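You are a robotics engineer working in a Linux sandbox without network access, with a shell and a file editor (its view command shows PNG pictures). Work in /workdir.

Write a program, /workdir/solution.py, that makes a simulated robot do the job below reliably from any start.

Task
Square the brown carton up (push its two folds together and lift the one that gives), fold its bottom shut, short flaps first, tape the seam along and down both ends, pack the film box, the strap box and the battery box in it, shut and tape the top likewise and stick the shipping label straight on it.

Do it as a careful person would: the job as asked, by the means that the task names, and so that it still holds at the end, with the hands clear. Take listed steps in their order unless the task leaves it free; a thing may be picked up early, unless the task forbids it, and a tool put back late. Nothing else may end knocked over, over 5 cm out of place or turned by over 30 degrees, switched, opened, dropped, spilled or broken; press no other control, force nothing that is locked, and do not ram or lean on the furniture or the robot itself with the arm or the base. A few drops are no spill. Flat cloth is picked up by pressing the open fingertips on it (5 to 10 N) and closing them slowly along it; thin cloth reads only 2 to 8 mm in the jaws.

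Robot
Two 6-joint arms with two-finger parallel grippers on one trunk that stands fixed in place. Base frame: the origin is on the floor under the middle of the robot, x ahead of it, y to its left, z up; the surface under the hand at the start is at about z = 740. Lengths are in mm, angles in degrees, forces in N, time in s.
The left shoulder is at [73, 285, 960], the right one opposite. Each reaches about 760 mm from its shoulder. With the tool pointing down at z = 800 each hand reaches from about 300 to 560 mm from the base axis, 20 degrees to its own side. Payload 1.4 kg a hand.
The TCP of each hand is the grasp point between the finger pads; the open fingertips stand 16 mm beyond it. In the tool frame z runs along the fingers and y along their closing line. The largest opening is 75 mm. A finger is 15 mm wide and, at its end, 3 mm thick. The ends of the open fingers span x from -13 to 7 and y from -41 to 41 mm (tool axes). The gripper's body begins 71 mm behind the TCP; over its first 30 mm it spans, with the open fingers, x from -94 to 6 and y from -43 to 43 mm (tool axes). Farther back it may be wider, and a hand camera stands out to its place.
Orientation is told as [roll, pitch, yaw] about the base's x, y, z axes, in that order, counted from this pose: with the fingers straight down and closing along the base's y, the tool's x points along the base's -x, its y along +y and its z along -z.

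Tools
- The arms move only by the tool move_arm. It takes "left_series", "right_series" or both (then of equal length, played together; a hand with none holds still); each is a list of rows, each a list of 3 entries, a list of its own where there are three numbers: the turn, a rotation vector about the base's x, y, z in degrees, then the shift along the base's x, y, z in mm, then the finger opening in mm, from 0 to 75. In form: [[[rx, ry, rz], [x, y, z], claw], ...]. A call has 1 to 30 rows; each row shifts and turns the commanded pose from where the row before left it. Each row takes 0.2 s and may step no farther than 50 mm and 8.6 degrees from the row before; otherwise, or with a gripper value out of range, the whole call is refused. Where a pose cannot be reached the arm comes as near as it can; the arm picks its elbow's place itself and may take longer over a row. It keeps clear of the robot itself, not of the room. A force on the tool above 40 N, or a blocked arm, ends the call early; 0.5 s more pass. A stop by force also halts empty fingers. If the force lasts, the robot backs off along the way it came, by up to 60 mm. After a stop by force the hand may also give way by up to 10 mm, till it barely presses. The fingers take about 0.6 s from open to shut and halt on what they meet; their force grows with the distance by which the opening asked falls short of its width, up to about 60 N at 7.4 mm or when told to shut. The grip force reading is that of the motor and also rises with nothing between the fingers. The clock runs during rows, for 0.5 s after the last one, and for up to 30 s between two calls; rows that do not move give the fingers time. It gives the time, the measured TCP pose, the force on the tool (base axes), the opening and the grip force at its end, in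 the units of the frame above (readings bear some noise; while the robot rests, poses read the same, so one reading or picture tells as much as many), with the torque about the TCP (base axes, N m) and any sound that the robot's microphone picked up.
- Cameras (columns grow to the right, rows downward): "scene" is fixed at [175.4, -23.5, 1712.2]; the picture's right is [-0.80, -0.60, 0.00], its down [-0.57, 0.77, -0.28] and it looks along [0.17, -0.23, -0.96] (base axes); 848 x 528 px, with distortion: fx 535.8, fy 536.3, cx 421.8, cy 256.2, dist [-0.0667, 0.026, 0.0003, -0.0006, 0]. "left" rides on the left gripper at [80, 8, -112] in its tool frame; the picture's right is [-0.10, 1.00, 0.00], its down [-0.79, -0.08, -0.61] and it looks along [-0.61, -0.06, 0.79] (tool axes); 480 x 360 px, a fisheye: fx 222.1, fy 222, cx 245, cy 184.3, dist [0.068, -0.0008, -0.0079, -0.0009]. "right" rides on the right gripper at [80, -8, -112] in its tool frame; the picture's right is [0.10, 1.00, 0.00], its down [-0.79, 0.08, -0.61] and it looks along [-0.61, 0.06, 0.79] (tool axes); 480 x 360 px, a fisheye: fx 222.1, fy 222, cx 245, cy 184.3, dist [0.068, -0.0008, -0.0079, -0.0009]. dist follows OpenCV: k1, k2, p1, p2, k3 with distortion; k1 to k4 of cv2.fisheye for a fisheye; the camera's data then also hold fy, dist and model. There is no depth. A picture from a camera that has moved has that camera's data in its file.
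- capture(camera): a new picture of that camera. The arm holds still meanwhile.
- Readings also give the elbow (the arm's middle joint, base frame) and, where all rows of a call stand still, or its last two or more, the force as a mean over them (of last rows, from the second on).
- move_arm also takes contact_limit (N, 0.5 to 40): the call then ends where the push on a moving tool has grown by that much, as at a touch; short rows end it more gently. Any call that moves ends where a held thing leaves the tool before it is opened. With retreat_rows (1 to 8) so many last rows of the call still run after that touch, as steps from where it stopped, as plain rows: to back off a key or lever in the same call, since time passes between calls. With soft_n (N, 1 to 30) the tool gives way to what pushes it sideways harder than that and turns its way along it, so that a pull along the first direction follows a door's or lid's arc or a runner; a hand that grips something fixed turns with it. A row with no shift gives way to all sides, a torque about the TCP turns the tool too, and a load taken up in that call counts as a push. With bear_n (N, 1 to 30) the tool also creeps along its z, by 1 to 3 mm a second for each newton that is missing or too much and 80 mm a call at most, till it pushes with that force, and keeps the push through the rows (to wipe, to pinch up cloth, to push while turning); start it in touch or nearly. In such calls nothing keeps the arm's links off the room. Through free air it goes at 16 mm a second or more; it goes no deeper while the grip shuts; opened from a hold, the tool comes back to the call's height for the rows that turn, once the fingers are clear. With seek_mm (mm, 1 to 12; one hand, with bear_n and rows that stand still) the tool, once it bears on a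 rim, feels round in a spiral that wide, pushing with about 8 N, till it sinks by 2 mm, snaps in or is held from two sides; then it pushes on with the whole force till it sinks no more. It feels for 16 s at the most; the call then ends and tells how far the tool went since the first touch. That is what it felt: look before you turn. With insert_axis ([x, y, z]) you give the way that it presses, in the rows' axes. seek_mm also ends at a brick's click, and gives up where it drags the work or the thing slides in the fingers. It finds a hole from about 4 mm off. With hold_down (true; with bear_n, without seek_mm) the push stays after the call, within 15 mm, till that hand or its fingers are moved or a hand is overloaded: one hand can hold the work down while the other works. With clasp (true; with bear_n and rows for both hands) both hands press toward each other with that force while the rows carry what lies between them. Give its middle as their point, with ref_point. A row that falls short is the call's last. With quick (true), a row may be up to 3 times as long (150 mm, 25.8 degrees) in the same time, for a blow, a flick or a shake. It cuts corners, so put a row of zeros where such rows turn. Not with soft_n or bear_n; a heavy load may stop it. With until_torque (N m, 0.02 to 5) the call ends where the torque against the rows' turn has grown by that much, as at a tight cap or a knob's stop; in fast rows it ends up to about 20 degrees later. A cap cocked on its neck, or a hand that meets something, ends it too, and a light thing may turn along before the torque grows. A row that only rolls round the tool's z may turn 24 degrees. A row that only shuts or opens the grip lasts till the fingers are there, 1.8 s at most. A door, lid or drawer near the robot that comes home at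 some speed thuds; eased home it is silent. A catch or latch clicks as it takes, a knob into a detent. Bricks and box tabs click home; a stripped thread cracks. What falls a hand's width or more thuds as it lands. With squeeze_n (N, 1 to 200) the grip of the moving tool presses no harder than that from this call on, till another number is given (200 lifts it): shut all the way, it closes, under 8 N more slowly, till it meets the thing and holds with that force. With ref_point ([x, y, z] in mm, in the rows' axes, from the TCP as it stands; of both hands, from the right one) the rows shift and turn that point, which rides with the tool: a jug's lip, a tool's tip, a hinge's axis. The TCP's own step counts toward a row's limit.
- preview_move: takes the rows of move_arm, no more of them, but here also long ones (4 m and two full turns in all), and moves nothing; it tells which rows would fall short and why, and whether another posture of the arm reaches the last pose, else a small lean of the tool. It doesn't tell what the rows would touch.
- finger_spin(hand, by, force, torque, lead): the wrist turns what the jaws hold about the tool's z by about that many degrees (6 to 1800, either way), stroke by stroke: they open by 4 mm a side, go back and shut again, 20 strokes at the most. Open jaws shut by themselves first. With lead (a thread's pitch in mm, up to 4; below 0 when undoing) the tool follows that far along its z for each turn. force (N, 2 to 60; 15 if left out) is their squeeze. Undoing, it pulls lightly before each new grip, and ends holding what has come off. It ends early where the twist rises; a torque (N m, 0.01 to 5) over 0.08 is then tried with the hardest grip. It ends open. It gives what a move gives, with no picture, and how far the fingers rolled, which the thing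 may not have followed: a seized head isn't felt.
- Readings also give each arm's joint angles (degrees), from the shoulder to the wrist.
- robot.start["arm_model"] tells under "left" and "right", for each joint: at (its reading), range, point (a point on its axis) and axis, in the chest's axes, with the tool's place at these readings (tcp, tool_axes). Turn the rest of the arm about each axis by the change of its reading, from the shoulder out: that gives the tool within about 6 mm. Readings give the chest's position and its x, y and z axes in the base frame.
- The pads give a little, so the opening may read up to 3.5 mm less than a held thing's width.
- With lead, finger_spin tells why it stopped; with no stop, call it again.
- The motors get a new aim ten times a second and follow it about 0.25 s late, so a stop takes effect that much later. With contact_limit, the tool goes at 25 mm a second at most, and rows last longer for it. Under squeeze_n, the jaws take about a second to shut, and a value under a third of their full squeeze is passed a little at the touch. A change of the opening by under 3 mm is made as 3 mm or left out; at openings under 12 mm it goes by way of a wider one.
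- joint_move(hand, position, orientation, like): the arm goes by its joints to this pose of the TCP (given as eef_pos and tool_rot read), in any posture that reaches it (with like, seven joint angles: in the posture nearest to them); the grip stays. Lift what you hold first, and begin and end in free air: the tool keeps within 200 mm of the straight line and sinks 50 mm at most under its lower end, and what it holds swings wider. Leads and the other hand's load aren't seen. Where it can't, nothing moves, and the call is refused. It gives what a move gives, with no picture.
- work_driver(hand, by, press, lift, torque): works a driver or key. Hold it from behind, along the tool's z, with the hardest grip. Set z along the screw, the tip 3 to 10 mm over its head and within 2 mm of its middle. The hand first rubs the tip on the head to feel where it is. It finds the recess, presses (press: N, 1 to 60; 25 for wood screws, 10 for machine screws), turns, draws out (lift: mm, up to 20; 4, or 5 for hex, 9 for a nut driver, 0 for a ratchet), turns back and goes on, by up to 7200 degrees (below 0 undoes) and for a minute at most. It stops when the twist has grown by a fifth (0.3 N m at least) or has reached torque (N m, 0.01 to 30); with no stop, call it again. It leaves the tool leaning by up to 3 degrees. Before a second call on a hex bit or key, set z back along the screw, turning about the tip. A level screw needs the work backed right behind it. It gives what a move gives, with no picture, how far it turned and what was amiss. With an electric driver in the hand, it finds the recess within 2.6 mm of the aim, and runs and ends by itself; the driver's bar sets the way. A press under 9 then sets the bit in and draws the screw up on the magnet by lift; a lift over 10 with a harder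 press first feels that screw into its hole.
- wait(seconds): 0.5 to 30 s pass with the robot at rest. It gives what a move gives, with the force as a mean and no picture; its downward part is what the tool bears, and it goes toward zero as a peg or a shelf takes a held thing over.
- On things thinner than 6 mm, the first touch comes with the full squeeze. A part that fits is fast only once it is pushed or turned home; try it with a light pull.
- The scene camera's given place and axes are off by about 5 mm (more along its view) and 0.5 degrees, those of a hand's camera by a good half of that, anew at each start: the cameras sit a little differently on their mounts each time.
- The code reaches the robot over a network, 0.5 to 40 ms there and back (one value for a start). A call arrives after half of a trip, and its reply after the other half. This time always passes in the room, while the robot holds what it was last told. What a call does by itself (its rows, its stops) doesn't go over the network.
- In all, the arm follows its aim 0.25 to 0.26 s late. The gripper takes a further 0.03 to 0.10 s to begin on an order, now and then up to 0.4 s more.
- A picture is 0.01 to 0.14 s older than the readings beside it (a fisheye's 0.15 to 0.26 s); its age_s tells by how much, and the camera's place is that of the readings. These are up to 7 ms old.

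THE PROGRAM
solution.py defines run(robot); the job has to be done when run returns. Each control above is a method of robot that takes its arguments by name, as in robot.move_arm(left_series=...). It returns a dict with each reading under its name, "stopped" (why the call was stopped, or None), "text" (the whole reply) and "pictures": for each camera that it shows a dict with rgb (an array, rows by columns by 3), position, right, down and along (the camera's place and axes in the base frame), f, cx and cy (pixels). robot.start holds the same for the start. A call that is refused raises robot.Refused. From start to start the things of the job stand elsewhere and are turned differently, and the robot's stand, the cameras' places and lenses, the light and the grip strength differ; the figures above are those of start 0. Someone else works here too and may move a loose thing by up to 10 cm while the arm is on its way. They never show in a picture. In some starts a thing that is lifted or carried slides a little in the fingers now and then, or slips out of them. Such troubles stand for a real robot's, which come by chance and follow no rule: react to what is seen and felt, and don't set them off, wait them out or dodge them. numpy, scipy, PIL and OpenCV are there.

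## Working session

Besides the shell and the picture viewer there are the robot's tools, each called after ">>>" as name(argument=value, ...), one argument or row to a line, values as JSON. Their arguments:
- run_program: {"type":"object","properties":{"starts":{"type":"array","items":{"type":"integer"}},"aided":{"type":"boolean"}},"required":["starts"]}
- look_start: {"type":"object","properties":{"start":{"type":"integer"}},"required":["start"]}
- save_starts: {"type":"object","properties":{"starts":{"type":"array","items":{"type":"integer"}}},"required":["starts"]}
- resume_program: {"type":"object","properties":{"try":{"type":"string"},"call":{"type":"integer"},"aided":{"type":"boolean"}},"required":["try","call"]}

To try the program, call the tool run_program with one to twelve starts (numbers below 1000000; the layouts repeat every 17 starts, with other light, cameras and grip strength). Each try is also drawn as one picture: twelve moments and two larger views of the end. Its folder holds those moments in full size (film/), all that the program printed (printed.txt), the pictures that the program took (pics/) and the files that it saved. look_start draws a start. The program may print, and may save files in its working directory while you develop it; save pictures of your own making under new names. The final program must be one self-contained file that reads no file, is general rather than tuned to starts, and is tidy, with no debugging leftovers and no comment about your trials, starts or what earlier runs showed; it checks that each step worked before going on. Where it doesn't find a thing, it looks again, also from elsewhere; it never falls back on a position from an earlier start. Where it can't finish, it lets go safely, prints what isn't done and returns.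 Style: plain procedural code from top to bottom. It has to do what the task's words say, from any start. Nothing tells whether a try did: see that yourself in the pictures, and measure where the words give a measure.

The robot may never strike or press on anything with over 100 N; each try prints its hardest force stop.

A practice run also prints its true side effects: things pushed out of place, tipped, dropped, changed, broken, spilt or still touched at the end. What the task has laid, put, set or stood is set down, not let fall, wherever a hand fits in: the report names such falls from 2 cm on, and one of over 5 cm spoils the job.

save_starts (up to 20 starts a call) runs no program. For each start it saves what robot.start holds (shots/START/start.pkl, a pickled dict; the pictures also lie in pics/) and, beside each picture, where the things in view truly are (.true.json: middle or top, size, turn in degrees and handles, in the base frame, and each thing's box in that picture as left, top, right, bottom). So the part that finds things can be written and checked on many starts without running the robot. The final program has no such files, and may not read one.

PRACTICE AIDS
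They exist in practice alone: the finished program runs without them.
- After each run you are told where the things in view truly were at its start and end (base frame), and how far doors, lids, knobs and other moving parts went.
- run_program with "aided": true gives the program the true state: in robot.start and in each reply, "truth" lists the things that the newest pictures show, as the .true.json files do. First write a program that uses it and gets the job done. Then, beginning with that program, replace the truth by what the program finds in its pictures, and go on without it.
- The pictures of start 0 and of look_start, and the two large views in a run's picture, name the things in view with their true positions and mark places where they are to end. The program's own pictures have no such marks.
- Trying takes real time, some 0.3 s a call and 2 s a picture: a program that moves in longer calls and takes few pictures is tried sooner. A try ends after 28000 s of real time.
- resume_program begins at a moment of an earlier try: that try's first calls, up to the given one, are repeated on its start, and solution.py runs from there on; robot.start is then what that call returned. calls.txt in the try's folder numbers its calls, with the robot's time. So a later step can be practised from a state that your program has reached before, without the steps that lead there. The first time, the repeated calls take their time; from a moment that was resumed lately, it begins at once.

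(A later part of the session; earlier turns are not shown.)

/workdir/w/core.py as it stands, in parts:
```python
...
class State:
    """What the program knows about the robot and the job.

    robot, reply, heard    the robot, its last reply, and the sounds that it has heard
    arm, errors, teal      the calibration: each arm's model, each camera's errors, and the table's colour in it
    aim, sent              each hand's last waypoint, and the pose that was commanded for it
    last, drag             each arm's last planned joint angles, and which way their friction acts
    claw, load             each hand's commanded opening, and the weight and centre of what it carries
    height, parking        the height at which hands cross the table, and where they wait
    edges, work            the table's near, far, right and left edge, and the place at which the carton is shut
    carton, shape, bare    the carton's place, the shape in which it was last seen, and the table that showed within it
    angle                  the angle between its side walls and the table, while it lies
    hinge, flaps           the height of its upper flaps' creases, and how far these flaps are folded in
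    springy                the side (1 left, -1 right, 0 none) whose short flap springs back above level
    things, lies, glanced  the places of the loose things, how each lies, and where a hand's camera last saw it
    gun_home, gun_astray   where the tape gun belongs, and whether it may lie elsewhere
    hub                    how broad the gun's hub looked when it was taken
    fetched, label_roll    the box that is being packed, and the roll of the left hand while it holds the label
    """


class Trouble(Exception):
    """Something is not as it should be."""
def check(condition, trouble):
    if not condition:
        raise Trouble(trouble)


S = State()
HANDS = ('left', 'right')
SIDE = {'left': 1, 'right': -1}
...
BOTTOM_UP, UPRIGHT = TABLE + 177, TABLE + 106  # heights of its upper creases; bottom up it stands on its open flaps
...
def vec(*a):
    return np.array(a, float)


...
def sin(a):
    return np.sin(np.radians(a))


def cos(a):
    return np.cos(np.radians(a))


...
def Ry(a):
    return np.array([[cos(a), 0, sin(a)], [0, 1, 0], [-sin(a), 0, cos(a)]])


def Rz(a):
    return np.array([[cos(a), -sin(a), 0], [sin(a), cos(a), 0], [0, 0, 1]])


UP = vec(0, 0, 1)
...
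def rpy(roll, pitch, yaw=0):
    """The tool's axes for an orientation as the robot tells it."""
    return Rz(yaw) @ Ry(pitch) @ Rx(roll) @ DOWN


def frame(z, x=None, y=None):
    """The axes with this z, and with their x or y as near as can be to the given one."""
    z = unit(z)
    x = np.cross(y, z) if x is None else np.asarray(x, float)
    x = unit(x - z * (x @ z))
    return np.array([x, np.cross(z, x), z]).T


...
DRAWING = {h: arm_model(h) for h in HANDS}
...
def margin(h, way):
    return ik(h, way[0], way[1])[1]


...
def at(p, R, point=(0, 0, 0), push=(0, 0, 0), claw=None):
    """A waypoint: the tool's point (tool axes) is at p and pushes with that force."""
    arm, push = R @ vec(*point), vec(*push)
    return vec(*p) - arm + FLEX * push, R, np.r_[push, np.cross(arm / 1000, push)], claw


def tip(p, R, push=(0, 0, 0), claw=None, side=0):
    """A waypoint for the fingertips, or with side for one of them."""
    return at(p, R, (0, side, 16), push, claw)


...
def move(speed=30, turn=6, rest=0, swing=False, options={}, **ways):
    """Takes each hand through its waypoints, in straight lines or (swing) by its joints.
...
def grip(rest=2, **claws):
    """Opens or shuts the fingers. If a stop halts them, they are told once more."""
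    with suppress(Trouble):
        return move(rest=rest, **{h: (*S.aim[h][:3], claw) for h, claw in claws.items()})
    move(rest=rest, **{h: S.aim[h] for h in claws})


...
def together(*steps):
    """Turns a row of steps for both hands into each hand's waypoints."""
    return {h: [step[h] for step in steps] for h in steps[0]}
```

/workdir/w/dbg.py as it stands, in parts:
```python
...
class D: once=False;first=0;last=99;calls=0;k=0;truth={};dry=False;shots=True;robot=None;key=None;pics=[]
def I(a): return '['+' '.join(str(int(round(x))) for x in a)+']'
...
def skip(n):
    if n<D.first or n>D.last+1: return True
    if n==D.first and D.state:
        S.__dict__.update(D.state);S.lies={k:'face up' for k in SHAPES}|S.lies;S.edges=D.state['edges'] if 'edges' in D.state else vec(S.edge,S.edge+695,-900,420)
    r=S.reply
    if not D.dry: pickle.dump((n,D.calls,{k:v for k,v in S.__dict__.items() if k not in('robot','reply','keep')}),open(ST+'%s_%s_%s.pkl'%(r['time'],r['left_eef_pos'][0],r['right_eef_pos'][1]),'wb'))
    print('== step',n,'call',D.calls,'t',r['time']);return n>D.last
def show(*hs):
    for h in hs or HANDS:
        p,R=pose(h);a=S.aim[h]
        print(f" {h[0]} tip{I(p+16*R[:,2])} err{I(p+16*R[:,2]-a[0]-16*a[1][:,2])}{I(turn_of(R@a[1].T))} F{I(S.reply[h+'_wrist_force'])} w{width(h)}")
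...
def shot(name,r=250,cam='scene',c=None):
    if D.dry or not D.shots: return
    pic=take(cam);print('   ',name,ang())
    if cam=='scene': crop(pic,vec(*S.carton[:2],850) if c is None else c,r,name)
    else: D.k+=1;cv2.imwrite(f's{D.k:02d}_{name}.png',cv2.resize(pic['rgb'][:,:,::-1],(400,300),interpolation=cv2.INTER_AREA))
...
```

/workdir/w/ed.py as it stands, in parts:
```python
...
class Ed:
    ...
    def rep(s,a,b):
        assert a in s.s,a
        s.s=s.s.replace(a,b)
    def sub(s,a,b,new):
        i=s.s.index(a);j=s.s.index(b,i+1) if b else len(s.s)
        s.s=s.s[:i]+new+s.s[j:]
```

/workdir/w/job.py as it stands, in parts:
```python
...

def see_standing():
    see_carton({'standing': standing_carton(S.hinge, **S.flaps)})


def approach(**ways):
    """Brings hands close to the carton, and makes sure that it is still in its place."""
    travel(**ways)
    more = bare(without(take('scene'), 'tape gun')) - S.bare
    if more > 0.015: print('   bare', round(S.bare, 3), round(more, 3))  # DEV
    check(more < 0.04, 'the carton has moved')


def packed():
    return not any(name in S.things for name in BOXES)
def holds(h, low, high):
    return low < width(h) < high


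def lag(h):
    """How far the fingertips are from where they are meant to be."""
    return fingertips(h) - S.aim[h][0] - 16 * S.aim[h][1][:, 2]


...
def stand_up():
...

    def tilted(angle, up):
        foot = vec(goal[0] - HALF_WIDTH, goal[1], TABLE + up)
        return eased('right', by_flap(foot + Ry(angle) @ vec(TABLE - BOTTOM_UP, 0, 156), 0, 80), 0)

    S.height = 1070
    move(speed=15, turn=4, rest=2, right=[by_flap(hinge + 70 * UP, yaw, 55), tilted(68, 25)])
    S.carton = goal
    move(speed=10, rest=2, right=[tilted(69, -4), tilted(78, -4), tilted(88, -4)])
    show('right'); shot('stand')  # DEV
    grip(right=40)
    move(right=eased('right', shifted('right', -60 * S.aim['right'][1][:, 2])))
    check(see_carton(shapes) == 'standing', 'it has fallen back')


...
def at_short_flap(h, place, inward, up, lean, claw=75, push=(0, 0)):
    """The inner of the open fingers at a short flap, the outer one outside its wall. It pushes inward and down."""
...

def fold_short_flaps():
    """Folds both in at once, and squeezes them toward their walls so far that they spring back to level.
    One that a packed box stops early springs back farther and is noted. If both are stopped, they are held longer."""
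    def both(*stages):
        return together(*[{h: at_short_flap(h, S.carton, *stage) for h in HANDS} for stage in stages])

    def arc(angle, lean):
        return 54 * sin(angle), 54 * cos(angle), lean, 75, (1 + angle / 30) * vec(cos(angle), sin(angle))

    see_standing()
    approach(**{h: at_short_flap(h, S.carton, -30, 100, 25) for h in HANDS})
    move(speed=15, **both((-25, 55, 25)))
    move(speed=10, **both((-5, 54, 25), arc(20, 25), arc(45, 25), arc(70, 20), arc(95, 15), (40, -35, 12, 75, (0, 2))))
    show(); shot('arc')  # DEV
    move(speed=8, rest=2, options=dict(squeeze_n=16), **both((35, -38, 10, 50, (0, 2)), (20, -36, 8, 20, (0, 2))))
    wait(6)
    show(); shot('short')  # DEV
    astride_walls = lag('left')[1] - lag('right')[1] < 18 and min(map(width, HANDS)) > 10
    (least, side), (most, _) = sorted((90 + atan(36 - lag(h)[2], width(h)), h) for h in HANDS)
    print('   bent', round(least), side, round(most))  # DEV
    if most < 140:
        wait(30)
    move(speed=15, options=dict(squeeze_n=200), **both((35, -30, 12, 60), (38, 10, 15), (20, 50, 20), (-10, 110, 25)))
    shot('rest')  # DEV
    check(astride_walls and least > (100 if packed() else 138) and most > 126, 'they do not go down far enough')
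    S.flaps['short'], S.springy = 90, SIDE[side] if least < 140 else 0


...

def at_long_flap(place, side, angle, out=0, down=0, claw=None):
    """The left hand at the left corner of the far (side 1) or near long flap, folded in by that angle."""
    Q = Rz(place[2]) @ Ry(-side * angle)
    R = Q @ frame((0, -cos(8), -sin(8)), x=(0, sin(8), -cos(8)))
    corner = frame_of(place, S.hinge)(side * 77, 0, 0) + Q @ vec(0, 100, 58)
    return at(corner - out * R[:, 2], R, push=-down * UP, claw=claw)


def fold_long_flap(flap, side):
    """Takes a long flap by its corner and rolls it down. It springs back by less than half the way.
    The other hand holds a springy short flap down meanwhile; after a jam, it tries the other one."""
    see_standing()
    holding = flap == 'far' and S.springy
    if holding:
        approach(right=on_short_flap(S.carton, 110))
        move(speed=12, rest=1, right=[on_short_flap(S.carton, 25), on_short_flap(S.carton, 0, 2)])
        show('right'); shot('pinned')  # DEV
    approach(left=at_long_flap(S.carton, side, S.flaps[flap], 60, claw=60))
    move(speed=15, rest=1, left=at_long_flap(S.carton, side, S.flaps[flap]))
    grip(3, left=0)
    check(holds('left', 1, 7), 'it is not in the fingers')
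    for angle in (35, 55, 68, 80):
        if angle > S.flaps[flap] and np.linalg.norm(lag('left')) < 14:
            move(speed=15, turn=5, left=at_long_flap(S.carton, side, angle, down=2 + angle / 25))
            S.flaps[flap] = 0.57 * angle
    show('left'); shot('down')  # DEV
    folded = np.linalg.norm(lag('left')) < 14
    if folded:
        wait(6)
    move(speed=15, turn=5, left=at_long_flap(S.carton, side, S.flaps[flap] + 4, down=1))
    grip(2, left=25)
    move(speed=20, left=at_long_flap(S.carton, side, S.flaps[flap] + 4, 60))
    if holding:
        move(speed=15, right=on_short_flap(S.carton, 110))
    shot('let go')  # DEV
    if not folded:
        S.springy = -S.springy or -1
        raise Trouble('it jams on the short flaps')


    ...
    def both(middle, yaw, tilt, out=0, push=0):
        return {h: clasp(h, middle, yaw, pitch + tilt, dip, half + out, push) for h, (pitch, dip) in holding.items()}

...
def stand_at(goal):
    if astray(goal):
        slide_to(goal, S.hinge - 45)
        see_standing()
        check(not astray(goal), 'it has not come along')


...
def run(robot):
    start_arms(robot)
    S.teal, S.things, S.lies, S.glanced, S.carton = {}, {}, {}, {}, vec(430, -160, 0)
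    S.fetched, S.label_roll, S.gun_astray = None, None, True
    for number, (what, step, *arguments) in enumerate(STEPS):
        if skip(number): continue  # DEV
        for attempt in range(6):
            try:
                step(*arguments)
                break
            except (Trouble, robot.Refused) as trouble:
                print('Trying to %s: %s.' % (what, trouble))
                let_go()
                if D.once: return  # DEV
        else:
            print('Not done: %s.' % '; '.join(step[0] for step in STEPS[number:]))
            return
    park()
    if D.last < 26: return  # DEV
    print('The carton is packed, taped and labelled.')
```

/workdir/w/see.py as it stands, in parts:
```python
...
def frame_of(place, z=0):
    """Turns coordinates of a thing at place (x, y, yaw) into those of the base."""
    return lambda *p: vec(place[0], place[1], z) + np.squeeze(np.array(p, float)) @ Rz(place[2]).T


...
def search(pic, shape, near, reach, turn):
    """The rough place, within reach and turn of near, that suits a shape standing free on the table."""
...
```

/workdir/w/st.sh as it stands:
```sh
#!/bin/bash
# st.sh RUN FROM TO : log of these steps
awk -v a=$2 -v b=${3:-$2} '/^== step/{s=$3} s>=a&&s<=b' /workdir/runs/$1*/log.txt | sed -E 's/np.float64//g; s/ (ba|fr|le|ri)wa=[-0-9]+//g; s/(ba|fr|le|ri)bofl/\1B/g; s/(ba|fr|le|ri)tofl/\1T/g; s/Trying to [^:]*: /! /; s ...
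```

```bash
cd /workdir/runs; python3 - <<'E'
import glob,re
rows=[]
for f in sorted(glob.glob('1[01][0-9]_start*/log.txt')):
    t=open(f).read()
    m=re.search(r'== step 3 .*?(?=== step 4|\Z)',t,re.S)
    if not m: continue
    s=m.group(0)
    w=re.search(r'work place \[(.*?)\]',s)
    tips=re.findall(r' r tip(\[.*?\]) err(\[.*?\])(\[.*?\]) F(\[.*?\]) w([\d.]+)',s)
    st=re.search(r'stand  (.*)',s)
    fin=re.findall(r'see carton scene (\[.*?\]) q\S+ standing (.*)',s)
    if not (w and st and len(tips)>1): continue
    n=int(f.split('start')[1].split('/')[0])
    rows.append((n%17,f.split('/')[0],re.sub(r'\s+',' ',w.group(1)),tips[0][1],tips[0][4],tips[1][1],tips[1][2],tips[1][3],tips[1][4],st.group(1),fin[-1] if fin else ''))
for r in sorted(rows): print(*r)
E
```

```text
0 106_start102  400. -280. 0. [5 -3 11] 5.6 [-8 -1 13] [0 1 -1] [-9 1 4] 2.7 babofl=12 batofl=7 bawa=91 letofl=1 lewa=89 riwa=89 [318 -278 873] -91.0 93 ('[374 -278 -1]', ' riwa=89 [307 -279 866] -90.0 90')
0 113_start221  400. -270. 0. [6 -3 12] 5.8 [-7 -1 8] [0 1 -1] [-9 1 3] 2.5 babofl=10 batofl=6 bawa=89 lewa=91 riwa=91 [313 -268 870] -91.0 91 ('[376 -262 -1]', ' [305 -269 866] -91.0 90')
0 118_start255  400. -280. 0. [6 -3 11] 5.9 [-6 -2 6] [-1 1 -1] [-10 0 2] 2.7 babofl=10 batofl=6 bawa=91 letofl=1 lewa=89 riwa=89 [317 -278 869] -91.0 91 ('[381 -278 -2]', ' riwa=89 [309 -278 866] -91.0 90')
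1 106_start103  420. -250. 0. [9 -4 16] 4.9 [-1 -2 12] [0 -1 -1] [-8 -1 4] 4.7 babofl=9 batofl=6 bawa=89 letofl=1 lewa=91 riwa=91 [327 -257 878] -90.0 95 ('[396 -250 0]', ' [318 -255 866] -91.0 90')
1 113_start222  420. -250. 0. [9 -2 20] 4.2 [-3 -3 12] [0 0 -1] [-9 0 4] 3.8 babofl=11 batofl=6 bawa=89 lewa=91 riwa=91 [329 -254 877] -91.0 94 ('[394 -254 0]', ' [319 -254 866] -90.0 90')
1 118_start256  420. -250. 0. [5 -2 15] 2.7 [1 -1 16] [0 -2 -1] [-6 -1 5] 2.7 babofl=15 batofl=7 bawa=89 frbofl=1 lewa=91 riwa=91 [339 -253 873] -91.0 93 ('[395 -251 0]', ' [320 -253 866] -91.0 90')
2 106_start104  410. -240. 0. [8 -3 16] 2.9 [-4 -2 9] [0 0 -1] [-10 0 3] 2.5 babofl=11 batofl=6 bawa=89 frbofl=1 lewa=91 riwa=91 [333 -234 870] -91.0 91 ('[392 -228 -1]', ' [325 -233 866] -91.0 90')
2 112_start206  400. -240. 0. [6 -1 11] 6.7 [-6 0 11] [0 1 -1] [-8 -2 5] 2.6 babofl=13 batofl=8 bawa=89 frbofl=1 lewa=91 riwa=91 [317 -249 876] -91.0 94 ('[374 -240 0]', ' frbofl=1 [305 -249 866] -91.0 90')
2 113_start223  410. -250. 0. [6 -2 12] 6.6 [-7 -1 13] [0 1 -1] [-7 0 5] 2.7 babofl=12 batofl=7 bawa=90 lewa=90 riwa=90 [324 -236 875] -91.0 94 ('[382 -238 -1]', ' [313 -236 866] -91.0 90')
2 117_start240  410. -250. 0. [7 -3 13] 2.7 [3 -3 16] [0 -2 -1] [-6 0 4] 2.7 babofl=13 batofl=6 bawa=89 frbofl=1 lewa=91 riwa=91 [336 -253 872] -91.0 92 ('[396 -251 -1]', ' frbofl=1 [326 -252 866] -91.0 90')
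2 118_start257  420. -250. 0. [9 -3 15] 5.0 [-7 -2 11] [0 1 -1] [-8 0 4] 2.6 babofl=11 batofl=6 bawa=89 frbofl=1 letofl=1 lewa=91 riwa=91 [337 -241 873] -91.0 93 ('[398 -240 -2]', ' [329 -241 866] -91.0 90')
3 106_start105  430. -180. 0. [8 0 18] 4.8 [-6 3 15] [1 0 0] [-10 1 4] 2.9 babofl=14 batofl=8 bawa=89 frbofl=1 letofl=1 lewa=91 riwa=91 [333 -175 877] -90.0 95 ('[402 -178 1]', ' [321 -176 866] -89.0 90')
3 113_start224  430. -180. 0. [7 3 20] 5.8 [-8 6 14] [2 1 1] [-5 1 5] 2.8 babofl=11 batofl=6 bawa=92 letofl=1 lewa=88 riwa=88 [339 -176 872] -90.0 92 ('[404 -176 0]', ' [328 -176 866] -90.0 90')
3 117_start241  430. -180. 0. [9 1 19] 4.0 [-5 3 15] [2 0 0] [-9 0 4] 3.6 babofl=11 batofl=6 bawa=90 lewa=90 riwa=90 [338 -181 876] -90.0 94 ('[403 -178 0]', ' [328 -182 866] -90.0 90')
3 118_start258  430. -180. 0. [8 2 17] 2.9 [0 7 14] [2 -1 0] [-9 1 3] 2.6 babofl=12 batofl=6 bawa=89 frbofl=1 letofl=1 lewa=91 riwa=91 [345 -176 870] -90.0 91 ('[414 -173 0]', ' [336 -177 866] -90.0 90')
4 106_start106  430. -180. 0. [6 5 19] 2.6 [1 6 15] [2 -2 0] [-8 0 2] 2.6 babofl=11 batofl=4 bawa=94 lewa=86 riwa=86 [352 -161 867] -90.0 90 ('[420 -170 1]', ' [343 -161 866] -90.0 90')
4 112_start208  430. -180. 0. [7 2 16] 2.7 [-1 5 11] [2 -1 0] [-9 3 1] 2.7 babofl=11 batofl=4 bawa=98 lewa=82 riwa=82 [349 -156 867] -90.0 90 ('[417 -165 -3]', ' [339 -156 866] -91.0 90')
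4 113_start225  430. -180. 0. [7 3 14] 6.2 [-8 4 8] [1 1 0] [-9 2 2] 2.7 babofl=10 batofl=6 bawa=95 lewa=85 riwa=85 [344 -164 869] -90.0 91 ('[408 -167 0]', ' [337 -164 866] -90.0 90')
4 117_start242  430. -180. 0. [7 4 18] 2.7 [3 5 14] [1 -2 0] [-8 1 2] 2.7 babofl=12 batofl=4 bawa=97 lewa=83 riwa=83 [354 -155 866] -89.0 90 ('[419 -168 2]', ' [344 -155 866] -89.0 90')
4 118_start259  430. -180. 0. [2 7 20] 2.8 [-1 6 16] [2 -2 0] [-9 2 2] 2.8 babofl=12 batofl=6 bawa=97 lewa=83 riwa=83 [353 -152 868] -90.0 91 ('[411 -166 0]', ' [341 -152 866] -90.0 90')
5 106_start107  430. -200. 0. [9 -1 17] 2.7 [-5 2 11] [1 0 0] [-9 1 1] 2.7 babofl=11 batofl=6 bawa=89 lebofl=1 letofl=1 lewa=91 riwa=91 [342 -197 868] -90.0 91 ('[410 -195 1]', ' [334 -197 866] -89.0 90')
5 112_start209  430. -200. 0. [6 1 13] 6.6 [-5 2 10] [0 0 0] [-10 0 3] 2.8 babofl=11 batofl=6 bawa=89 lebofl=1 letofl=1 lewa=91 riwa=91 [342 -200 871] -90.0 92 ('[406 -198 1]', ' [331 -200 866] -89.0 90')
5 113_start226  430. -210. 0. [9 -2 13] 3.9 [-2 1 11] [1 -1 0] [-10 -1 2] 3.6 babofl=10 batofl=5 bawa=90 lebofl=1 lewa=90 riwa=90 [342 -213 871] -90.0 92 ('[413 -210 1]', ' [335 -213 866] -90.0 90')
5 117_start243  430. -200. 0. [9 0 21] 3.2 [-5 2 12] [1 0 0] [-10 1 2] 3.0 babofl=10 batofl=6 bawa=89 lebofl=1 letofl=1 lewa=91 riwa=91 [338 -203 871] -90.0 92 ('[410 -203 0]', ' [331 -203 866] -90.0 90')
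5 118_start260  430. -210. 0. [8 1 21] 4.0 [-5 2 15] [0 -1 0] [-8 0 4] 3.7 babofl=11 batofl=7 bawa=89 lebofl=1 lewa=91 riwa=91 [335 -210 876] -90.0 94 ('[407 -209 0]', ' [327 -210 866] -89.0 90')
6 106_start108  420. -210. 0. [5 0 13] 6.1 [-6 0 12] [-1 0 0] [-8 0 4] 2.6 babofl=14 batofl=8 bawa=90 frbofl=1 letofl=1 lewa=90 riwa=90 [338 -210 876] -90.0 94 ('[394 -209 1]', ' [325 -211 866] -89.0 90')
6 113_start227  420. -220. 0. [9 0 19] 3.5 [-4 1 13] [1 0 0] [-9 -1 2] 3.5 babofl=10 batofl=6 bawa=90 frbofl=1 letofl=1 lewa=90 riwa=90 [343 -220 872] -91.0 92 ('[398 -218 -4]', ' [333 -220 866] -91.0 90')
6 117_start244  420. -210. 0. [10 -2 17] 4.3 [-4 2 13] [1 -1 1] [-8 -2 3] 4.0 babofl=9 batofl=5 bawa=89 letofl=1 lewa=91 riwa=91 [336 -213 873] -89.0 93 ('[396 -211 1]', ' [328 -213 866] -89.0 90')
7 106_start109  430. -180. 0. [5 3 13] 6.2 [-8 4 12] [1 0 0] [-9 2 4] 2.7 babofl=12 batofl=7 bawa=93 lebofl=1 letofl=1 lewa=87 riwa=87 [337 -164 873] -90.0 93 ('[403 -165 0]', ' [328 -164 866] -90.0 90')
7 112_start211  430. -180. 0. [7 3 17] 5.2 [-8 2 14] [0 0 0] [-8 1 5] 2.8 babofl=13 batofl=7 bawa=99 lebofl=1 letofl=1 lewa=81 riwa=81 [335 -169 874] -89.0 93 ('[405 -174 2]', ' [324 -169 866] -89.0 90')
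7 117_start245  430. -180. 0. [5 3 19] 2.9 [2 4 18] [2 -2 0] [-9 1 2] 2.6 babofl=12 batofl=6 bawa=96 lebofl=1 lewa=84 riwa=84 [346 -161 867] -90.0 90 ('[419 -168 -2]', ' [338 -160 866] -90.0 90')
8 106_start110  430. -180. 0. [9 7 21] 3.6 [-5 8 12] [2 0 1] [-9 1 2] 3.4 babofl=10 batofl=5 bawa=93 frbofl=1 lewa=87 riwa=87 [344 -175 872] -90.0 92 ('[410 -177 0]', ' [335 -174 866] -90.0 90')
8 112_start212  430. -180. 0. [8 3 18] 2.8 [1 6 16] [2 -2 0] [-9 1 2] 2.8 babofl=11 batofl=5 bawa=90 lebofl=1 lewa=90 riwa=90 [353 -178 867] -90.0 90 ('[418 -180 0]', ' [346 -178 866] -90.0 90')
8 117_start246  430. -180. 0. [8 2 21] 4.6 [-4 4 8] [1 0 1] [-9 2 1] 4.2 babofl=6 batofl=4 bawa=91 lewa=89 riwa=89 [346 -184 867] -90.0 90 ('[415 -174 0]', ' [345 -184 866] -90.0 90')
9 106_start111  400. -180. 0. [7 3 17] 5.2 [-9 2 5] [1 1 0] [-8 2 2] 2.6 babofl=8 batofl=4 bawa=90 lewa=90 riwa=90 [311 -172 867] -90.0 90 ('[378 -170 0]', ' [305 -171 866] -90.0 90')
9 112_start213  400. -180. 0. [8 2 15] 5.9 [-7 0 9] [0 1 0] [-8 0 4] 2.7 babofl=10 batofl=6 bawa=94 lewa=86 riwa=86 [314 -167 871] -90.0 92 ('[373 -170 -1]', ' [304 -167 866] -90.0 90')
9 117_start247  430. -180. 0. [4 4 15] 6.5 [-8 10 15] [3 1 1] [-8 0 2] 2.5 babofl=9 batofl=3 bawa=94 lewa=86 riwa=86 [349 -162 866] -89.0 90 ('[416 -161 0]', ' [344 -163 866] -89.0 90')
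9 118_start247  430. -180. 0. [3 3 12] 6.5 [-8 6 8] [2 1 1] [-10 0 2] 2.9 babofl=10 batofl=5 bawa=92 frbofl=1 lewa=88 riwa=88 [346 -172 869] -90.0 91 ('[410 -170 0]', ' [338 -172 866] -90.0 90')
10 112_start214  430. -220. 0. [8 -1 20] 2.7 [0 -1 16] [0 -1 0] [-9 0 4] 2.7 babofl=14 batofl=7 bawa=89 lewa=91 riwa=91 [358 -213 873] -90.0 93 ('[412 -215 0]', ' [348 -212 866] -90.0 90')
10 113_start214  430. -220. 0. [9 -2 21] 2.7 [-3 1 14] [0 0 -1] [-9 -1 4] 2.7 babofl=12 batofl=7 bawa=89 frbofl=1 lewa=91 riwa=91 [354 -209 872] -91.0 92 ('[404 -212 -1]', ' [342 -209 862] -91.0 88')
10 117_start231  440. -230. 0. [8 -2 14] 6.4 [-4 -1 14] [0 0 -1] [-10 0 4] 2.7 babofl=12 batofl=7 bawa=92 frbofl=1 lewa=88 riwa=88 [359 -231 873] -91.0 93 ('[416 -236 -1]', ' [348 -231 866] -91.0 90')
10 117_start248  440. -230. 0. [7 -1 18] 2.9 [-1 1 16] [1 -2 0] [-8 -1 4] 2.7 babofl=12 batofl=6 bawa=89 frbofl=1 lewa=91 riwa=91 [364 -222 868] -91.0 91 ('[421 -225 0]', ' [354 -222 866] -91.0 90')
11 112_start215  430. -180. 0. [8 1 15] 2.9 [0 -2 12] [-1 -1 0] [-9 1 2] 2.7 babofl=12 batofl=7 bawa=101 lewa=79 riwa=79 [354 -147 870] -91.0 92 ('[416 -160 -3]', ' [344 -146 866] -91.0 90')
11 117_start232  430. -180. 0. [7 5 20] 2.7 [-5 7 11] [2 0 0] [-11 0 3] 2.7 babofl=12 batofl=6 bawa=93 frbofl=1 lewa=87 riwa=87 [343 -163 870] -90.0 92 ('[409 -173 0]', ' [336 -164 866] -90.0 90')
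11 117_start249  430. -180. 0. [9 2 16] 4.0 [-3 -2 10] [0 0 0] [-9 1 2] 3.6 babofl=9 batofl=5 bawa=94 lewa=86 riwa=86 [338 -166 871] -90.0 92 ('[407 -175 0]', ' [330 -167 866] -90.0 90')
12 112_start216  430. -280. 0. [7 -2 15] 2.8 [-3 -3 10] [0 0 -1] [-10 1 2] 2.8 babofl=11 batofl=6 bawa=89 frbofl=1 lewa=91 riwa=91 [342 -281 869] -91.0 91 ('[418 -288 -1]', ' frbofl=1 [335 -281 866] -91.0 90')
12 118_start250  410. -270. 0. [4 -3 11] 7.0 [-7 -2 11] [0 1 -1] [-7 0 3] 2.6 babofl=11 batofl=6 bawa=89 frbofl=1 lewa=91 riwa=91 [319 -264 872] -91.0 92 ('[386 -257 0]', ' frbofl=1 [312 -263 866] -91.0 90')
13 112_start217  400. -260. 0. [9 -3 19] 2.8 [-6 -1 13] [0 0 -1] [-8 -1 5] 2.7 babofl=12 batofl=7 bawa=89 frbofl=1 lewa=91 riwa=91 [315 -257 872] -91.0 92 ('[376 -260 0]', ' frbofl=1')
13 118_start251  430. -250. 0. [5 -1 13] 6.0 [3 2 22] [1 -3 -1] [-8 0 6] 2.8 babofl=20 batofl=10 bawa=90 frbofl=1 lewa=90 riwa=90 [353 -246 889] -91.0 100 ('[401 -246 0]', ' [331 -247 866] -90.0 90')
14 112_start201  410. -180. 0. [5 4 18] 2.6 [4 6 19] [2 -3 0] [-8 0 3] 2.6 babofl=12 batofl=5 bawa=98 lewa=82 riwa=82 [325 -162 867] -90.0 90 ('[402 -162 0]', ' [315 -162 866] -90.0 90')
14 112_start218  410. -180. 0. [5 4 15] 6.4 [-8 7 11] [2 1 0] [-8 1 3] 2.8 babofl=9 batofl=5 bawa=93 frbofl=1 lewa=87 riwa=87 [307 -170 868] -90.0 91 ('[390 -171 0]', ' [301 -170 866] -90.0 90')
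14 113_start201  410. -180. 0. [7 4 19] 6.0 [-7 5 11] [1 1 0] [-8 2 5] 2.6 babofl=11 batofl=6 bawa=92 lewa=88 riwa=88 [305 -176 873] -90.0 93 ('[384 -169 0]', ' [295 -176 866] -90.0 90')
14 113_start218  410. -180. 0. [4 6 15] 6.4 [-8 6 12] [2 1 0] [-8 1 3] 2.8 babofl=11 batofl=6 bawa=93 lewa=87 riwa=87 [306 -172 871] -90.0 92 ('[387 -174 0]', ' [298 -173 866] -90.0 90')
14 118_start252  400. -180. 0. [6 1 13] 6.2 [-7 5 12] [1 1 0] [-8 0 3] 2.8 babofl=12 batofl=7 bawa=92 lewa=88 riwa=88 [301 -164 874] -90.0 93 ('[373 -168 0]', ' [290 -164 866] -89.0 90')
15 106_start100  450. -180. 0. [7 4 22] 2.8 [-3 4 22] [1 -1 1] [-8 1 6] 2.8 babofl=14 batofl=8 bawa=93 lewa=87 riwa=87 [355 -174 875] -89.0 94 ('[418 -176 1]', ' [340 -174 862] -89.0 88')
15 113_start219  450. -180. 0. [8 4 18] 2.6 [-1 6 18] [2 -2 0] [-10 1 3] 2.6 babofl=13 batofl=6 bawa=92 lewa=88 riwa=88 [366 -167 868] -90.0 91 ('[434 -171 0]', ' [354 -167 866] -90.0 90')
16 106_start101  430. -180. 0. [4 3 13] 6.4 [-7 4 9] [1 1 0] [-9 2 3] 2.6 babofl=11 batofl=6 bawa=95 lewa=85 riwa=85 [344 -165 872] -90.0 92 ('[407 -172 -1]', ' [335 -165 866] -90.0 90')
16 113_start220  430. -180. 0. [7 3 19] 3.3 [-2 6 12] [2 -1 0] [-9 1 1] 3.2 babofl=10 batofl=5 bawa=94 lewa=86 riwa=86 [346 -165 869] -90.0 91 ('[415 -168 0]', ' [339 -166 866] -90.0 90')
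16 118_start254  430. -180. 0. [8 3 22] 2.7 [-7 5 11] [2 0 1] [-10 1 2] 2.7 babofl=9 batofl=5 bawa=94 lewa=86 riwa=86 [349 -166 867] -90.0 90 ('[413 -172 -1]', ' [344 -166 866] -90.0 90')
```

```bash
cd /workdir/w; python3 - <<'E'
from ed import Ed
with Ed('job.py') as e:
    e.rep("""[tilted(69, -4), tilted(78, -4), tilted(88, -4)])""", """[tilted(69, 5), tilted(78, 5), tilted(86, 4)])""")
    e.rep("""    see_standing()
    approach(**{h: at_short_flap(h, S.carton, -30, 100, 25) for h in HANDS})
    move(speed=15, **both((-25, 55, 25)))
    move(speed=10, **both((-5, 54, 25), arc(20, 25), arc(45, 25), arc(70, 20), arc(95, 15), (40, -35, 12, 75, (0, 2))))
""", """    see_standing()
    if S.caught:
        spread_long_flaps()
    approach(**{h: at_short_flap(h, S.carton, -30, 100, 25) for h in HANDS})
    S.caught = True
    move(speed=15, **both((-25, 55, 25)))
    move(speed=10, **both((-5, 54, 25), arc(20, 25), arc(45, 25)))
    show()  # DEV
    if lag('left')[1] - lag('right')[1] > 35:
        move(speed=10, **both((-5, 54, 25), (-25, 55, 25), (-30, 100, 25)))
        raise Trouble('they catch on the long flaps')
    move(speed=10, **both(arc(70, 20), arc(95, 15), (40, -35, 12, 75, (0, 2))))
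""")
    e.rep("""    S.flaps['short'], S.springy = 90, SIDE[side] if least < 140 else 0
""", """    S.flaps['short'], S.springy, S.caught = 90, SIDE[side] if least < 140 else 0, False
""")
    e.rep("""def fold_short_flaps():
""", """def at_long_flap(place, side, angle, out=0, down=0, claw=None):
    \"\"\"The left hand at the left corner of the far (side 1) or near long flap, folded in by that angle.\"\"\"
    Q = Rz(place[2]) @ Ry(-side * angle)
    R = Q @ frame((0, -cos(8), -sin(8)), x=(0, sin(8), -cos(8)))
    corner = frame_of(place, S.hinge)(side * 77, 0, 0) + Q @ vec(0, 100, 58)
    return at(corner - out * R[:, 2], R, push=-down * UP, claw=claw)


def take_long_flap(side, angle):
    approach(left=at_long_flap(S.carton, side, angle, 60, claw=60))
    move(speed=15, rest=1, left=at_long_flap(S.carton, side, angle))
    grip(3, left=0)
    check(holds('left', 1, 7), 'the flap is not in the fingers')


def release_long_flap(side, angle):
    move(speed=15, turn=5, left=at_long_flap(S.carton, side, angle, down=1))
    grip(2, left=25)
    move(speed=20, left=at_long_flap(S.carton, side, angle, 60))


def spread_long_flaps():
    \"\"\"Bends both outward a little, so that the short flaps pass between them.\"\"\"
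    stand_at(S.work)
    for side in (1, -1):
        take_long_flap(side, 0)
        move(speed=10, turn=4, rest=3, left=[at_long_flap(S.carton, side, angle, down=3) for angle in (0, -25)])
        show('left'); shot('spread')  # DEV
        release_long_flap(side, -5)
        see_standing()


def fold_short_flaps():
""")
    s=e.s if hasattr(e,'s') else None
E
cat ed.py; grep -n "def at_long_flap" job.py
```

```text
"""tiny editing helper: with Ed('job.py') as e: e.rep(a,b); e.sub(start,end,new)"""
class Ed:
    def __init__(s,f): s.f=f;s.s=open(f).read()
    def __enter__(s): return s
    def __exit__(s,t,*a):
        if t is None: open(s.f,'w').write(s.s)
    def rep(s,a,b):
        assert a in s.s,a
        s.s=s.s.replace(a,b)
    def sub(s,a,b,new):
        i=s.s.index(a);j=s.s.index(b,i+1) if b else len(s.s)
        s.s=s.s[:i]+new+s.s[j:]
412:def at_long_flap(place, side, angle, out=0, down=0, claw=None):
486:def at_long_flap(place, side, angle, out=0, down=0, claw=None):
```

```bash
cd /workdir/w; python3 - <<'E'
from ed import Ed
with Ed('job.py') as e:
    i=e.s.rindex('def at_long_flap(');j=e.s.index('def fold_long_flap(')
    e.s=e.s[:i]+e.s[j:]
    e.rep("""    approach(left=at_long_flap(S.carton, side, S.flaps[flap], 60, claw=60))
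    move(speed=15, rest=1, left=at_long_flap(S.carton, side, S.flaps[flap]))
    grip(3, left=0)
    check(holds('left', 1, 7), 'it is not in the fingers')
""", """    take_long_flap(side, S.flaps[flap])
""")
    e.rep("""    move(speed=15, turn=5, left=at_long_flap(S.carton, side, S.flaps[flap] + 4, down=1))
    grip(2, left=25)
    move(speed=20, left=at_long_flap(S.carton, side, S.flaps[flap] + 4, 60))
""", """    release_long_flap(side, S.flaps[flap] + 4)
""")
    e.rep("S.fetched, S.label_roll, S.gun_astray = None, None, True", "S.fetched, S.label_roll, S.gun_astray, S.caught = None, None, True, False")
with Ed('core.py') as e:
    e.rep("""    springy                the side""", """    caught                 whether the short flaps may have caught on the long ones
    springy                the side""")
with Ed('dbg.py') as e:
    e.rep("S.__dict__.update(D.state);", "S.__dict__.update(D.state);S.caught=D.state.get('caught',False);")
E
cat mk.sh; python3 lint.py job.py | head; ./mk.sh 5 True False; cat ../solution.py
```

```text
#!/bin/bash
# mk.sh LAST [shots]: development solution.py that runs w/job.py up to step LAST
cat > /workdir/solution.py <<X
import sys; sys.path.insert(0,'/workdir/w')
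import job,dbg
def run(robot): dbg.begin(job,robot,${1:-99},${2:-True},${3:-False})
X
unused top ['*', 'colour', 'run']
undefined outward eased
undefined outward at
undefined outward vec
undefined outward SIDE
undefined outward Rz
undefined outward rpy
undefined parking np
undefined parking block
undefined parking SIDE
import sys; sys.path.insert(0,'/workdir/w')
import job,dbg
def run(robot): dbg.begin(job,robot,5,True,False)Traceback (most recent call last):
  File "/workdir/w/lint.py", line 24, in <module>
    walk(symtable.symtable(src,'f','exec'))
    ~~~~^^^^^^^^^^^^^^^^^^^^^^^^^^^^^^^^^^^
  File "/workdir/w/lint.py", line 20, in walk
    for c in s.get_children(): walk(c)
                               ~~~~^^^
  File "/workdir/w/lint.py", line 18, in walk
    if y.is_global() and y.get_name() not in top and not hasattr(builtins,y.get_name()): print('undefined',s.get_name(),y.get_name())
                                                                                         ~~~~~^^^^^^^^^^^^^^^^^^^^^^^^^^^^^^^^^^^^^^^
BrokenPipeError: [Errno 32] Broken pipe
```

>>> resume_program(
  try="118_start251",
  call=127,
  aided=true,
)

```text
start 251: the program ran to its end; ended at 523 s after 128 calls; force stops 0; side effects: none; picture: runs/119_start251/film.png
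truly, at the start (base frame, mm): brown carton middle [575.0, -266.0, 742.0], turned -114.0 degrees; film box middle [681.0, -52.0, 759.0], turned -22.0 degrees; brown carton inside top [534.0, -248.0, 818.0], turned -114.0 degrees; strap box middle [413.0, -71.0, 760.0], turned -21.0 degrees; battery box middle [387.0, 47.0, 755.0], turned 114.0 degrees; shipping label middle [513.0, 119.0, 815.0], turned -69.0 degrees; brown carton back bottom flap middle [434.0, -368.0, 751.0], turned to 0.0 degrees (shut 90.0, open 0.0); brown carton right bottom flap middle [423.0, -402.0, 744.0], turned to -0.0 degrees (shut 90.0, open 0.0); brown carton front bottom flap middle [494.0, -231.0, 742.0], turned to 0.0 degrees (shut 90.0, open 0.0); brown carton left bottom flap middle [511.0, -200.0, 748.0], turned to 0.0 degrees (shut 90.0, open 0.0); brown carton back wall middle [515.0, -403.0, 751.0], turned to 178.0 degrees (shut 90.0, open 0.0); brown carton left wall middle [589.0, -234.0, 748.0], turned to 2.0 degrees (shut 90.0, open 0.0); brown carton back top flap middle [596.0, -439.0, 751.0], turned to 0.0 degrees (shut 90.0, open 0.0); brown carton front top flap middle [656.0, -302.0, 742.0], turned to 0.0 degrees (shut 90.0, open 0.0); brown carton left top flap middle [667.0, -268.0, 748.0], turned to 0.0 degrees (shut 90.0, open 0.0); label feeder middle [537.0, 128.0, 777.0], turned -69.0 degrees
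truly, at the end (base frame, mm): brown carton middle [361.0, -266.0, 866.0], turned -90.0 degrees; film box middle [681.0, -52.0, 759.0], turned -22.0 degrees; brown carton inside top [438.0, -267.0, 911.0], turned -90.0 degrees; strap box middle [393.0, -53.0, 760.0], turned -23.0 degrees; battery box middle [387.0, 47.0, 755.0], turned 114.0 degrees; shipping label middle [513.0, 119.0, 815.0], turned -69.0 degrees
truly, parts that move: brown carton back bottom flap turns from 90 (shut) to 0 (open) degrees: 0 at the start, -10 to 19.9 on the way, 3.7 at the end; brown carton right bottom flap turns from 90 (shut) to 0 (open) degrees: -0 at the start, -0 to 2.5 on the way, 1.3 at the end; brown carton front bottom flap turns from 90 (shut) to 0 (open) degrees: 0 at the start, 0 to 1.3 on the way, 1 at the end; brown carton left bottom flap turns from 90 (shut) to 0 (open) degrees: 0 at the start, 0 to 2.4 on the way, 1.5 at the end; brown carton back wall turns from 90 (shut) to 0 (open) degrees: 178 at the start, 45 to 178 on the way, 94.7 at the end; brown carton left wall turns from 90 (shut) to 0 (open) degrees: 2 at the start, 2 to 135 on the way, 85.3 at the end; brown carton back top flap turns from 90 (shut) to 0 (open) degrees: 0 at the start, 0 to 9.7 on the way, 0.4 at the end; brown carton front top flap turns from 90 (shut) to 0 (open) degrees: 0 at the start, -2.7 to 4.9 on the way, 0.9 at the end
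```

```bash
cd /workdir/w; N=80 W=170 ./st.sh 119_start251 4 5
```

```text
== step 4 call 127 t 263.9
  scene [401 -247 0] q0.80 standing  [331 -247 866] -90.0 90
 l tip[408 -105 945] err[11 35 10][4 -1 3] F[-5 18 7] w74.5
 r tip[407 -389 941] err[11 -35 6][-7 -4 -2] F[2 -14 8] w74.0
! they catch on the long flaps.
  scene [397 -247 1] q0.76 standing  [329 -248 866] -89.0 90
clasp {'left': (-15, 55), 'right': (-30, 55)} [95 87] 8.5
  P [397 -247 872] 0 theta 180 mid [407 -248 866] grip [-14 -14] [-12 -5] Fy [15 -14]
  P [419 -249 872] 0 theta 180 mid [430 -252 867] grip [-14 -12] [-11 -5] Fy [14 -4]
  P [430 -250 872] 0 theta 180 mid [441 -254 868] grip [-14 -11] [-11 -5] Fy [14 -5]
    carried  baB=4 frB=1 frT=1 leB=1 riB=2 [364 -253 868] -89.0 90
  scene [434 -251 2] q0.78 standing  [364 -252 866] -89.0 90
! the flap is not in the fingers.
  scene [434 -267 0] q0.78 standing  [364 -264 866] -91.0 90
! the flap is not in the fingers.
  scene [434 -284 -3] q0.77 standing  [363 -276 866] -92.0 90
clasp {'left': (-25, 55), 'right': (-35, 55)} [95 85] 8.5
  P [434 -285 872] 0 theta 180 mid [442 -287 866] grip [-13 -14] [-8 -5] Fy [19 -14]
  P [431 -262 872] 0 theta 180 mid [441 -269 867] grip [-13 -13] [-8 -5] Fy [0 -12]
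  P [430 -250 872] 0 theta 180 mid [440 -257 867] grip [-13 -12] [-8 -5] Fy [0 -15]
    carried  baB=4 frB=1 leB=1 riB=1 [364 -256 867] -89.0 90
  scene [432 -255 1] q0.78 standing  [362 -254 866] -89.0 90
! the flap is not in the fingers.
  scene [429 -270 0] q0.77 standing  [361 -266 866] -91.0 90
! the flap is not in the fingers.
  scene [430 -288 -3] q0.76 standing  [360 -279 866] -92.0 90
clasp {'left': (-25, 55), 'right': (-35, 55)} [95 85] 8.5
  P [430 -288 872] 0 theta 180 mid [436 -289 867] grip [-14 -12] [-8 -4] Fy [16 -14]
  P [430 -263 872] 0 theta 180 mid [440 -270 868] grip [-13 -12] [-8 -4] Fy [0 -15]
  P [430 -250 872] 0 theta 180 mid [440 -257 868] grip [-15 -11] [-7 -5] Fy [0 -14]
    carried  baB=4 leB=1 riB=1 [363 -255 868] -88.0 90
  scene [432 -254 1] q0.77 standing  [362 -253 866] -88.0 90
! the flap is not in the fingers.
Not done: fold the short bottom flaps; fold the far bottom flap; fold the near bottom flap; tape one end of the bottom; turn the carton crosswise; turn its other end to t
END t 522.6 calls 255
```

```bash
cd /workdir/w; cat > t60.py <<'E'
from job import *
S.arm=dict(DRAWING)
for hinge in (BOTTOM_UP,UPRIGHT):
  for place in ((400,-180),(400,-280),(450,-180),(450,-260),(430,-300)):
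    o=''
    for name,Rl in (('roll35',rpy(-35,-20)),('roll42',rpy(-42,-20)),('head-90 46',rpy(0,-46,-90)),('head-78 46',rpy(0,-46,-78)),('head-90 54',rpy(0,-54,-90))):
        m=[margin('left',tip(vec(place[0]-x,place[1]+20,hinge+up),Rl)) for x,up in ((50,110),(50,55),(102,52))]
        o+=f' {name}{I(m)}'
    for name,Rr in (('r',rpy(25,-25)),('r',rpy(25,-35))):
        m=[margin('right',tip(vec(place[0]+x,place[1]+20,hinge+up),Rr)) for x,up in ((50,110),(50,55),(102,52))]
        o+=f' {name}{I(m)}'
    print(hinge,place,o)
E
python3 t60.py
```

```text
917.0 (400, -180)  roll35[32 51 56] roll42[50 62 66] head-90 46[24 48 56] head-78 46[36 57 62] head-90 54[49 56 60] r[31 43 40] r[45 58 56]
917.0 (400, -280)  roll35[-23 -2 17] roll42[-4 17 37] head-90 46[-28 -7 14] head-78 46[-19 2 21] head-90 54[-2 18 40] r[23 36 33] r[38 50 49]
917.0 (450, -180)  roll35[10 32 52] roll42[26 48 63] head-90 46[0 23 50] head-78 46[14 37 57] head-90 54[25 47 56] r[26 39 31] r[43 55 51]
917.0 (450, -260)  roll35[-31 -11 12] roll42[-13 6 30] head-90 46[-39 -18 6] head-78 46[-27 -6 16] head-90 54[-13 6 32] r[20 34 27] r[38 50 47]
917.0 (430, -300)  roll35[-46 -26 -5] roll42[-27 -8 14] head-90 46[-52 -32 -10] head-78 46[-42 -22 -1] head-90 54[-26 -7 16] r[19 32 27] r[35 48 45]
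846.0 (400, -180)  roll35[55 66 66] roll42[66 70 66] head-90 46[53 61 65] head-78 46[60 71 74] head-90 54[56 56 60] r[47 59 55] r[61 56 69]
846.0 (400, -280)  roll35[3 19 39] roll42[22 37 58] head-90 46[-2 14 35] head-78 46[8 24 43] head-90 54[23 38 60] r[39 52 48] r[54 58 60]
846.0 (450, -180)  roll35[38 56 67] roll42[54 71 70] head-90 46[29 46 61] head-78 46[43 61 71] head-90 54[52 53 56] r[43 55 48] r[59 69 66]
846.0 (450, -260)  roll35[-6 10 34] roll42[11 26 51] head-90 46[-13 2 28] head-78 46[-1 15 38] head-90 54[11 26 52] r[38 50 44] r[54 62 62]
846.0 (430, -300)  roll35[-21 -6 15] roll42[-3 11 34] head-90 46[-27 -12 11] head-78 46[-17 -2 19] head-90 54[-2 12 35] r[36 48 43] r[51 58 59]
```

```bash
cd /workdir/w; python3 - <<'E'
from ed import Ed
with Ed('job.py') as e:
    i=e.s.index('def at_long_flap(');j=e.s.index('def take_long_flap(')
    alf=e.s[i:j]
    e.sub('def at_long_flap(','def fold_short_flaps(','''def spread_long_flaps():
    """Pushes them apart with the shut fingers, so that the short flaps pass between them."""
    def way(h, out, up, push=0):
        p, force = frame_of(S.carton, S.hinge)(-SIDE[h] * out, 50, up), Rz(S.carton[2]) @ vec(-SIDE[h] * push, 0, 0)
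        ways = [tip(p, rpy(-SIDE[h] * lean, -25, S.carton[2]), force, 0) for lean in (35, 42, 49)]
        return max(ways, key=lambda w: min(margin(h, w), 4))

    def both(*stages):
        return together(*[{h: way(h, *stage) for h in HANDS} for stage in stages])

    stand_at(S.work)
    approach(**{h: way(h, 45, 105) for h in HANDS})
    move(speed=10, rest=4, **both((45, 55), (65, 55, 1), (92, 50, 2.5)))
    show(); shot('spread')  # DEV
    move(speed=15, **both((45, 55), (45, 105)))
    see_standing()


''')
    e.rep('def fold_long_flap(',alf+'def fold_long_flap(')
    e.rep("""    take_long_flap(side, S.flaps[flap])
""","""    approach(left=at_long_flap(S.carton, side, S.flaps[flap], 60, claw=60))
    move(speed=15, rest=1, left=at_long_flap(S.carton, side, S.flaps[flap]))
    grip(3, left=0)
    check(holds('left', 1, 7), 'it is not in the fingers')
""")
    e.rep("""    release_long_flap(side, S.flaps[flap] + 4)
""","""    move(speed=15, turn=5, left=at_long_flap(S.carton, side, S.flaps[flap] + 4, down=1))
    grip(2, left=25)
    move(speed=20, left=at_long_flap(S.carton, side, S.flaps[flap] + 4, 60))
""")
E
./mk.sh 6 True False
```

```text
(no output)
```

>>> resume_program(
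  try="118_start251",
  call=127,
  aided=true,
)

```text
start 251: the program ran to its end; ended at 775 s after 257 calls; force stops 0; side effects: none; picture: runs/120_start251/film.png
truly, at the start (base frame, mm): brown carton middle [575.0, -266.0, 742.0], turned -114.0 degrees; film box middle [681.0, -52.0, 759.0], turned -22.0 degrees; brown carton inside top [534.0, -248.0, 818.0], turned -114.0 degrees; strap box middle [413.0, -71.0, 760.0], turned -21.0 degrees; battery box middle [387.0, 47.0, 755.0], turned 114.0 degrees; shipping label middle [513.0, 119.0, 815.0], turned -69.0 degrees; brown carton back bottom flap middle [434.0, -368.0, 751.0], turned to 0.0 degrees (shut 90.0, open 0.0); brown carton right bottom flap middle [423.0, -402.0, 744.0], turned to -0.0 degrees (shut 90.0, open 0.0); brown carton front bottom flap middle [494.0, -231.0, 742.0], turned to 0.0 degrees (shut 90.0, open 0.0); brown carton left bottom flap middle [511.0, -200.0, 748.0], turned to 0.0 degrees (shut 90.0, open 0.0); brown carton back wall middle [515.0, -403.0, 751.0], turned to 178.0 degrees (shut 90.0, open 0.0); brown carton left wall middle [589.0, -234.0, 748.0], turned to 2.0 degrees (shut 90.0, open 0.0); brown carton back top flap middle [596.0, -439.0, 751.0], turned to 0.0 degrees (shut 90.0, open 0.0); brown carton front top flap middle [656.0, -302.0, 742.0], turned to 0.0 degrees (shut 90.0, open 0.0); brown carton left top flap middle [667.0, -268.0, 748.0], turned to 0.0 degrees (shut 90.0, open 0.0); label feeder middle [537.0, 128.0, 777.0], turned -69.0 degrees
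truly, at the end (base frame, mm): brown carton middle [358.0, -208.0, 866.0], turned -53.0 degrees; film box middle [681.0, -52.0, 759.0], turned -22.0 degrees; brown carton inside top [419.0, -162.0, 911.0], turned -53.0 degrees; strap box middle [339.0, 5.0, 760.0], turned -32.0 degrees; battery box middle [387.0, 53.0, 755.0], turned 113.0 degrees; shipping label middle [513.0, 119.0, 815.0], turned -69.0 degrees
truly, parts that move: brown carton back bottom flap turns from 90 (shut) to 0 (open) degrees: 0 at the start, -20.1 to 3.7 on the way, -7.4 at the end; brown carton right bottom flap turns from 90 (shut) to 0 (open) degrees: -0 at the start, -0 to 20.9 on the way, 17.2 at the end; brown carton front bottom flap turns from 90 (shut) to 0 (open) degrees: 0 at the start, -16.2 to 1.1 on the way, -4.7 at the end; brown carton left bottom flap turns from 90 (shut) to 0 (open) degrees: 0 at the start, 0 to 156.3 on the way, 91.6 at the end; brown carton back wall turns from 90 (shut) to 0 (open) degrees: 178 at the start, 88.6 to 178 on the way, 92.6 at the end; brown carton left wall turns from 90 (shut) to 0 (open) degrees: 2 at the start, 2 to 91.4 on the way, 87.4 at the end; brown carton back top flap turns from 90 (shut) to 0 (open) degrees: 0 at the start, -0.2 to 4 on the way, 1.8 at the end; brown carton front top flap turns from 90 (shut) to 0 (open) degrees: 0 at the start, -3.8 to 1.6 on the way, 1.1 at the end
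```

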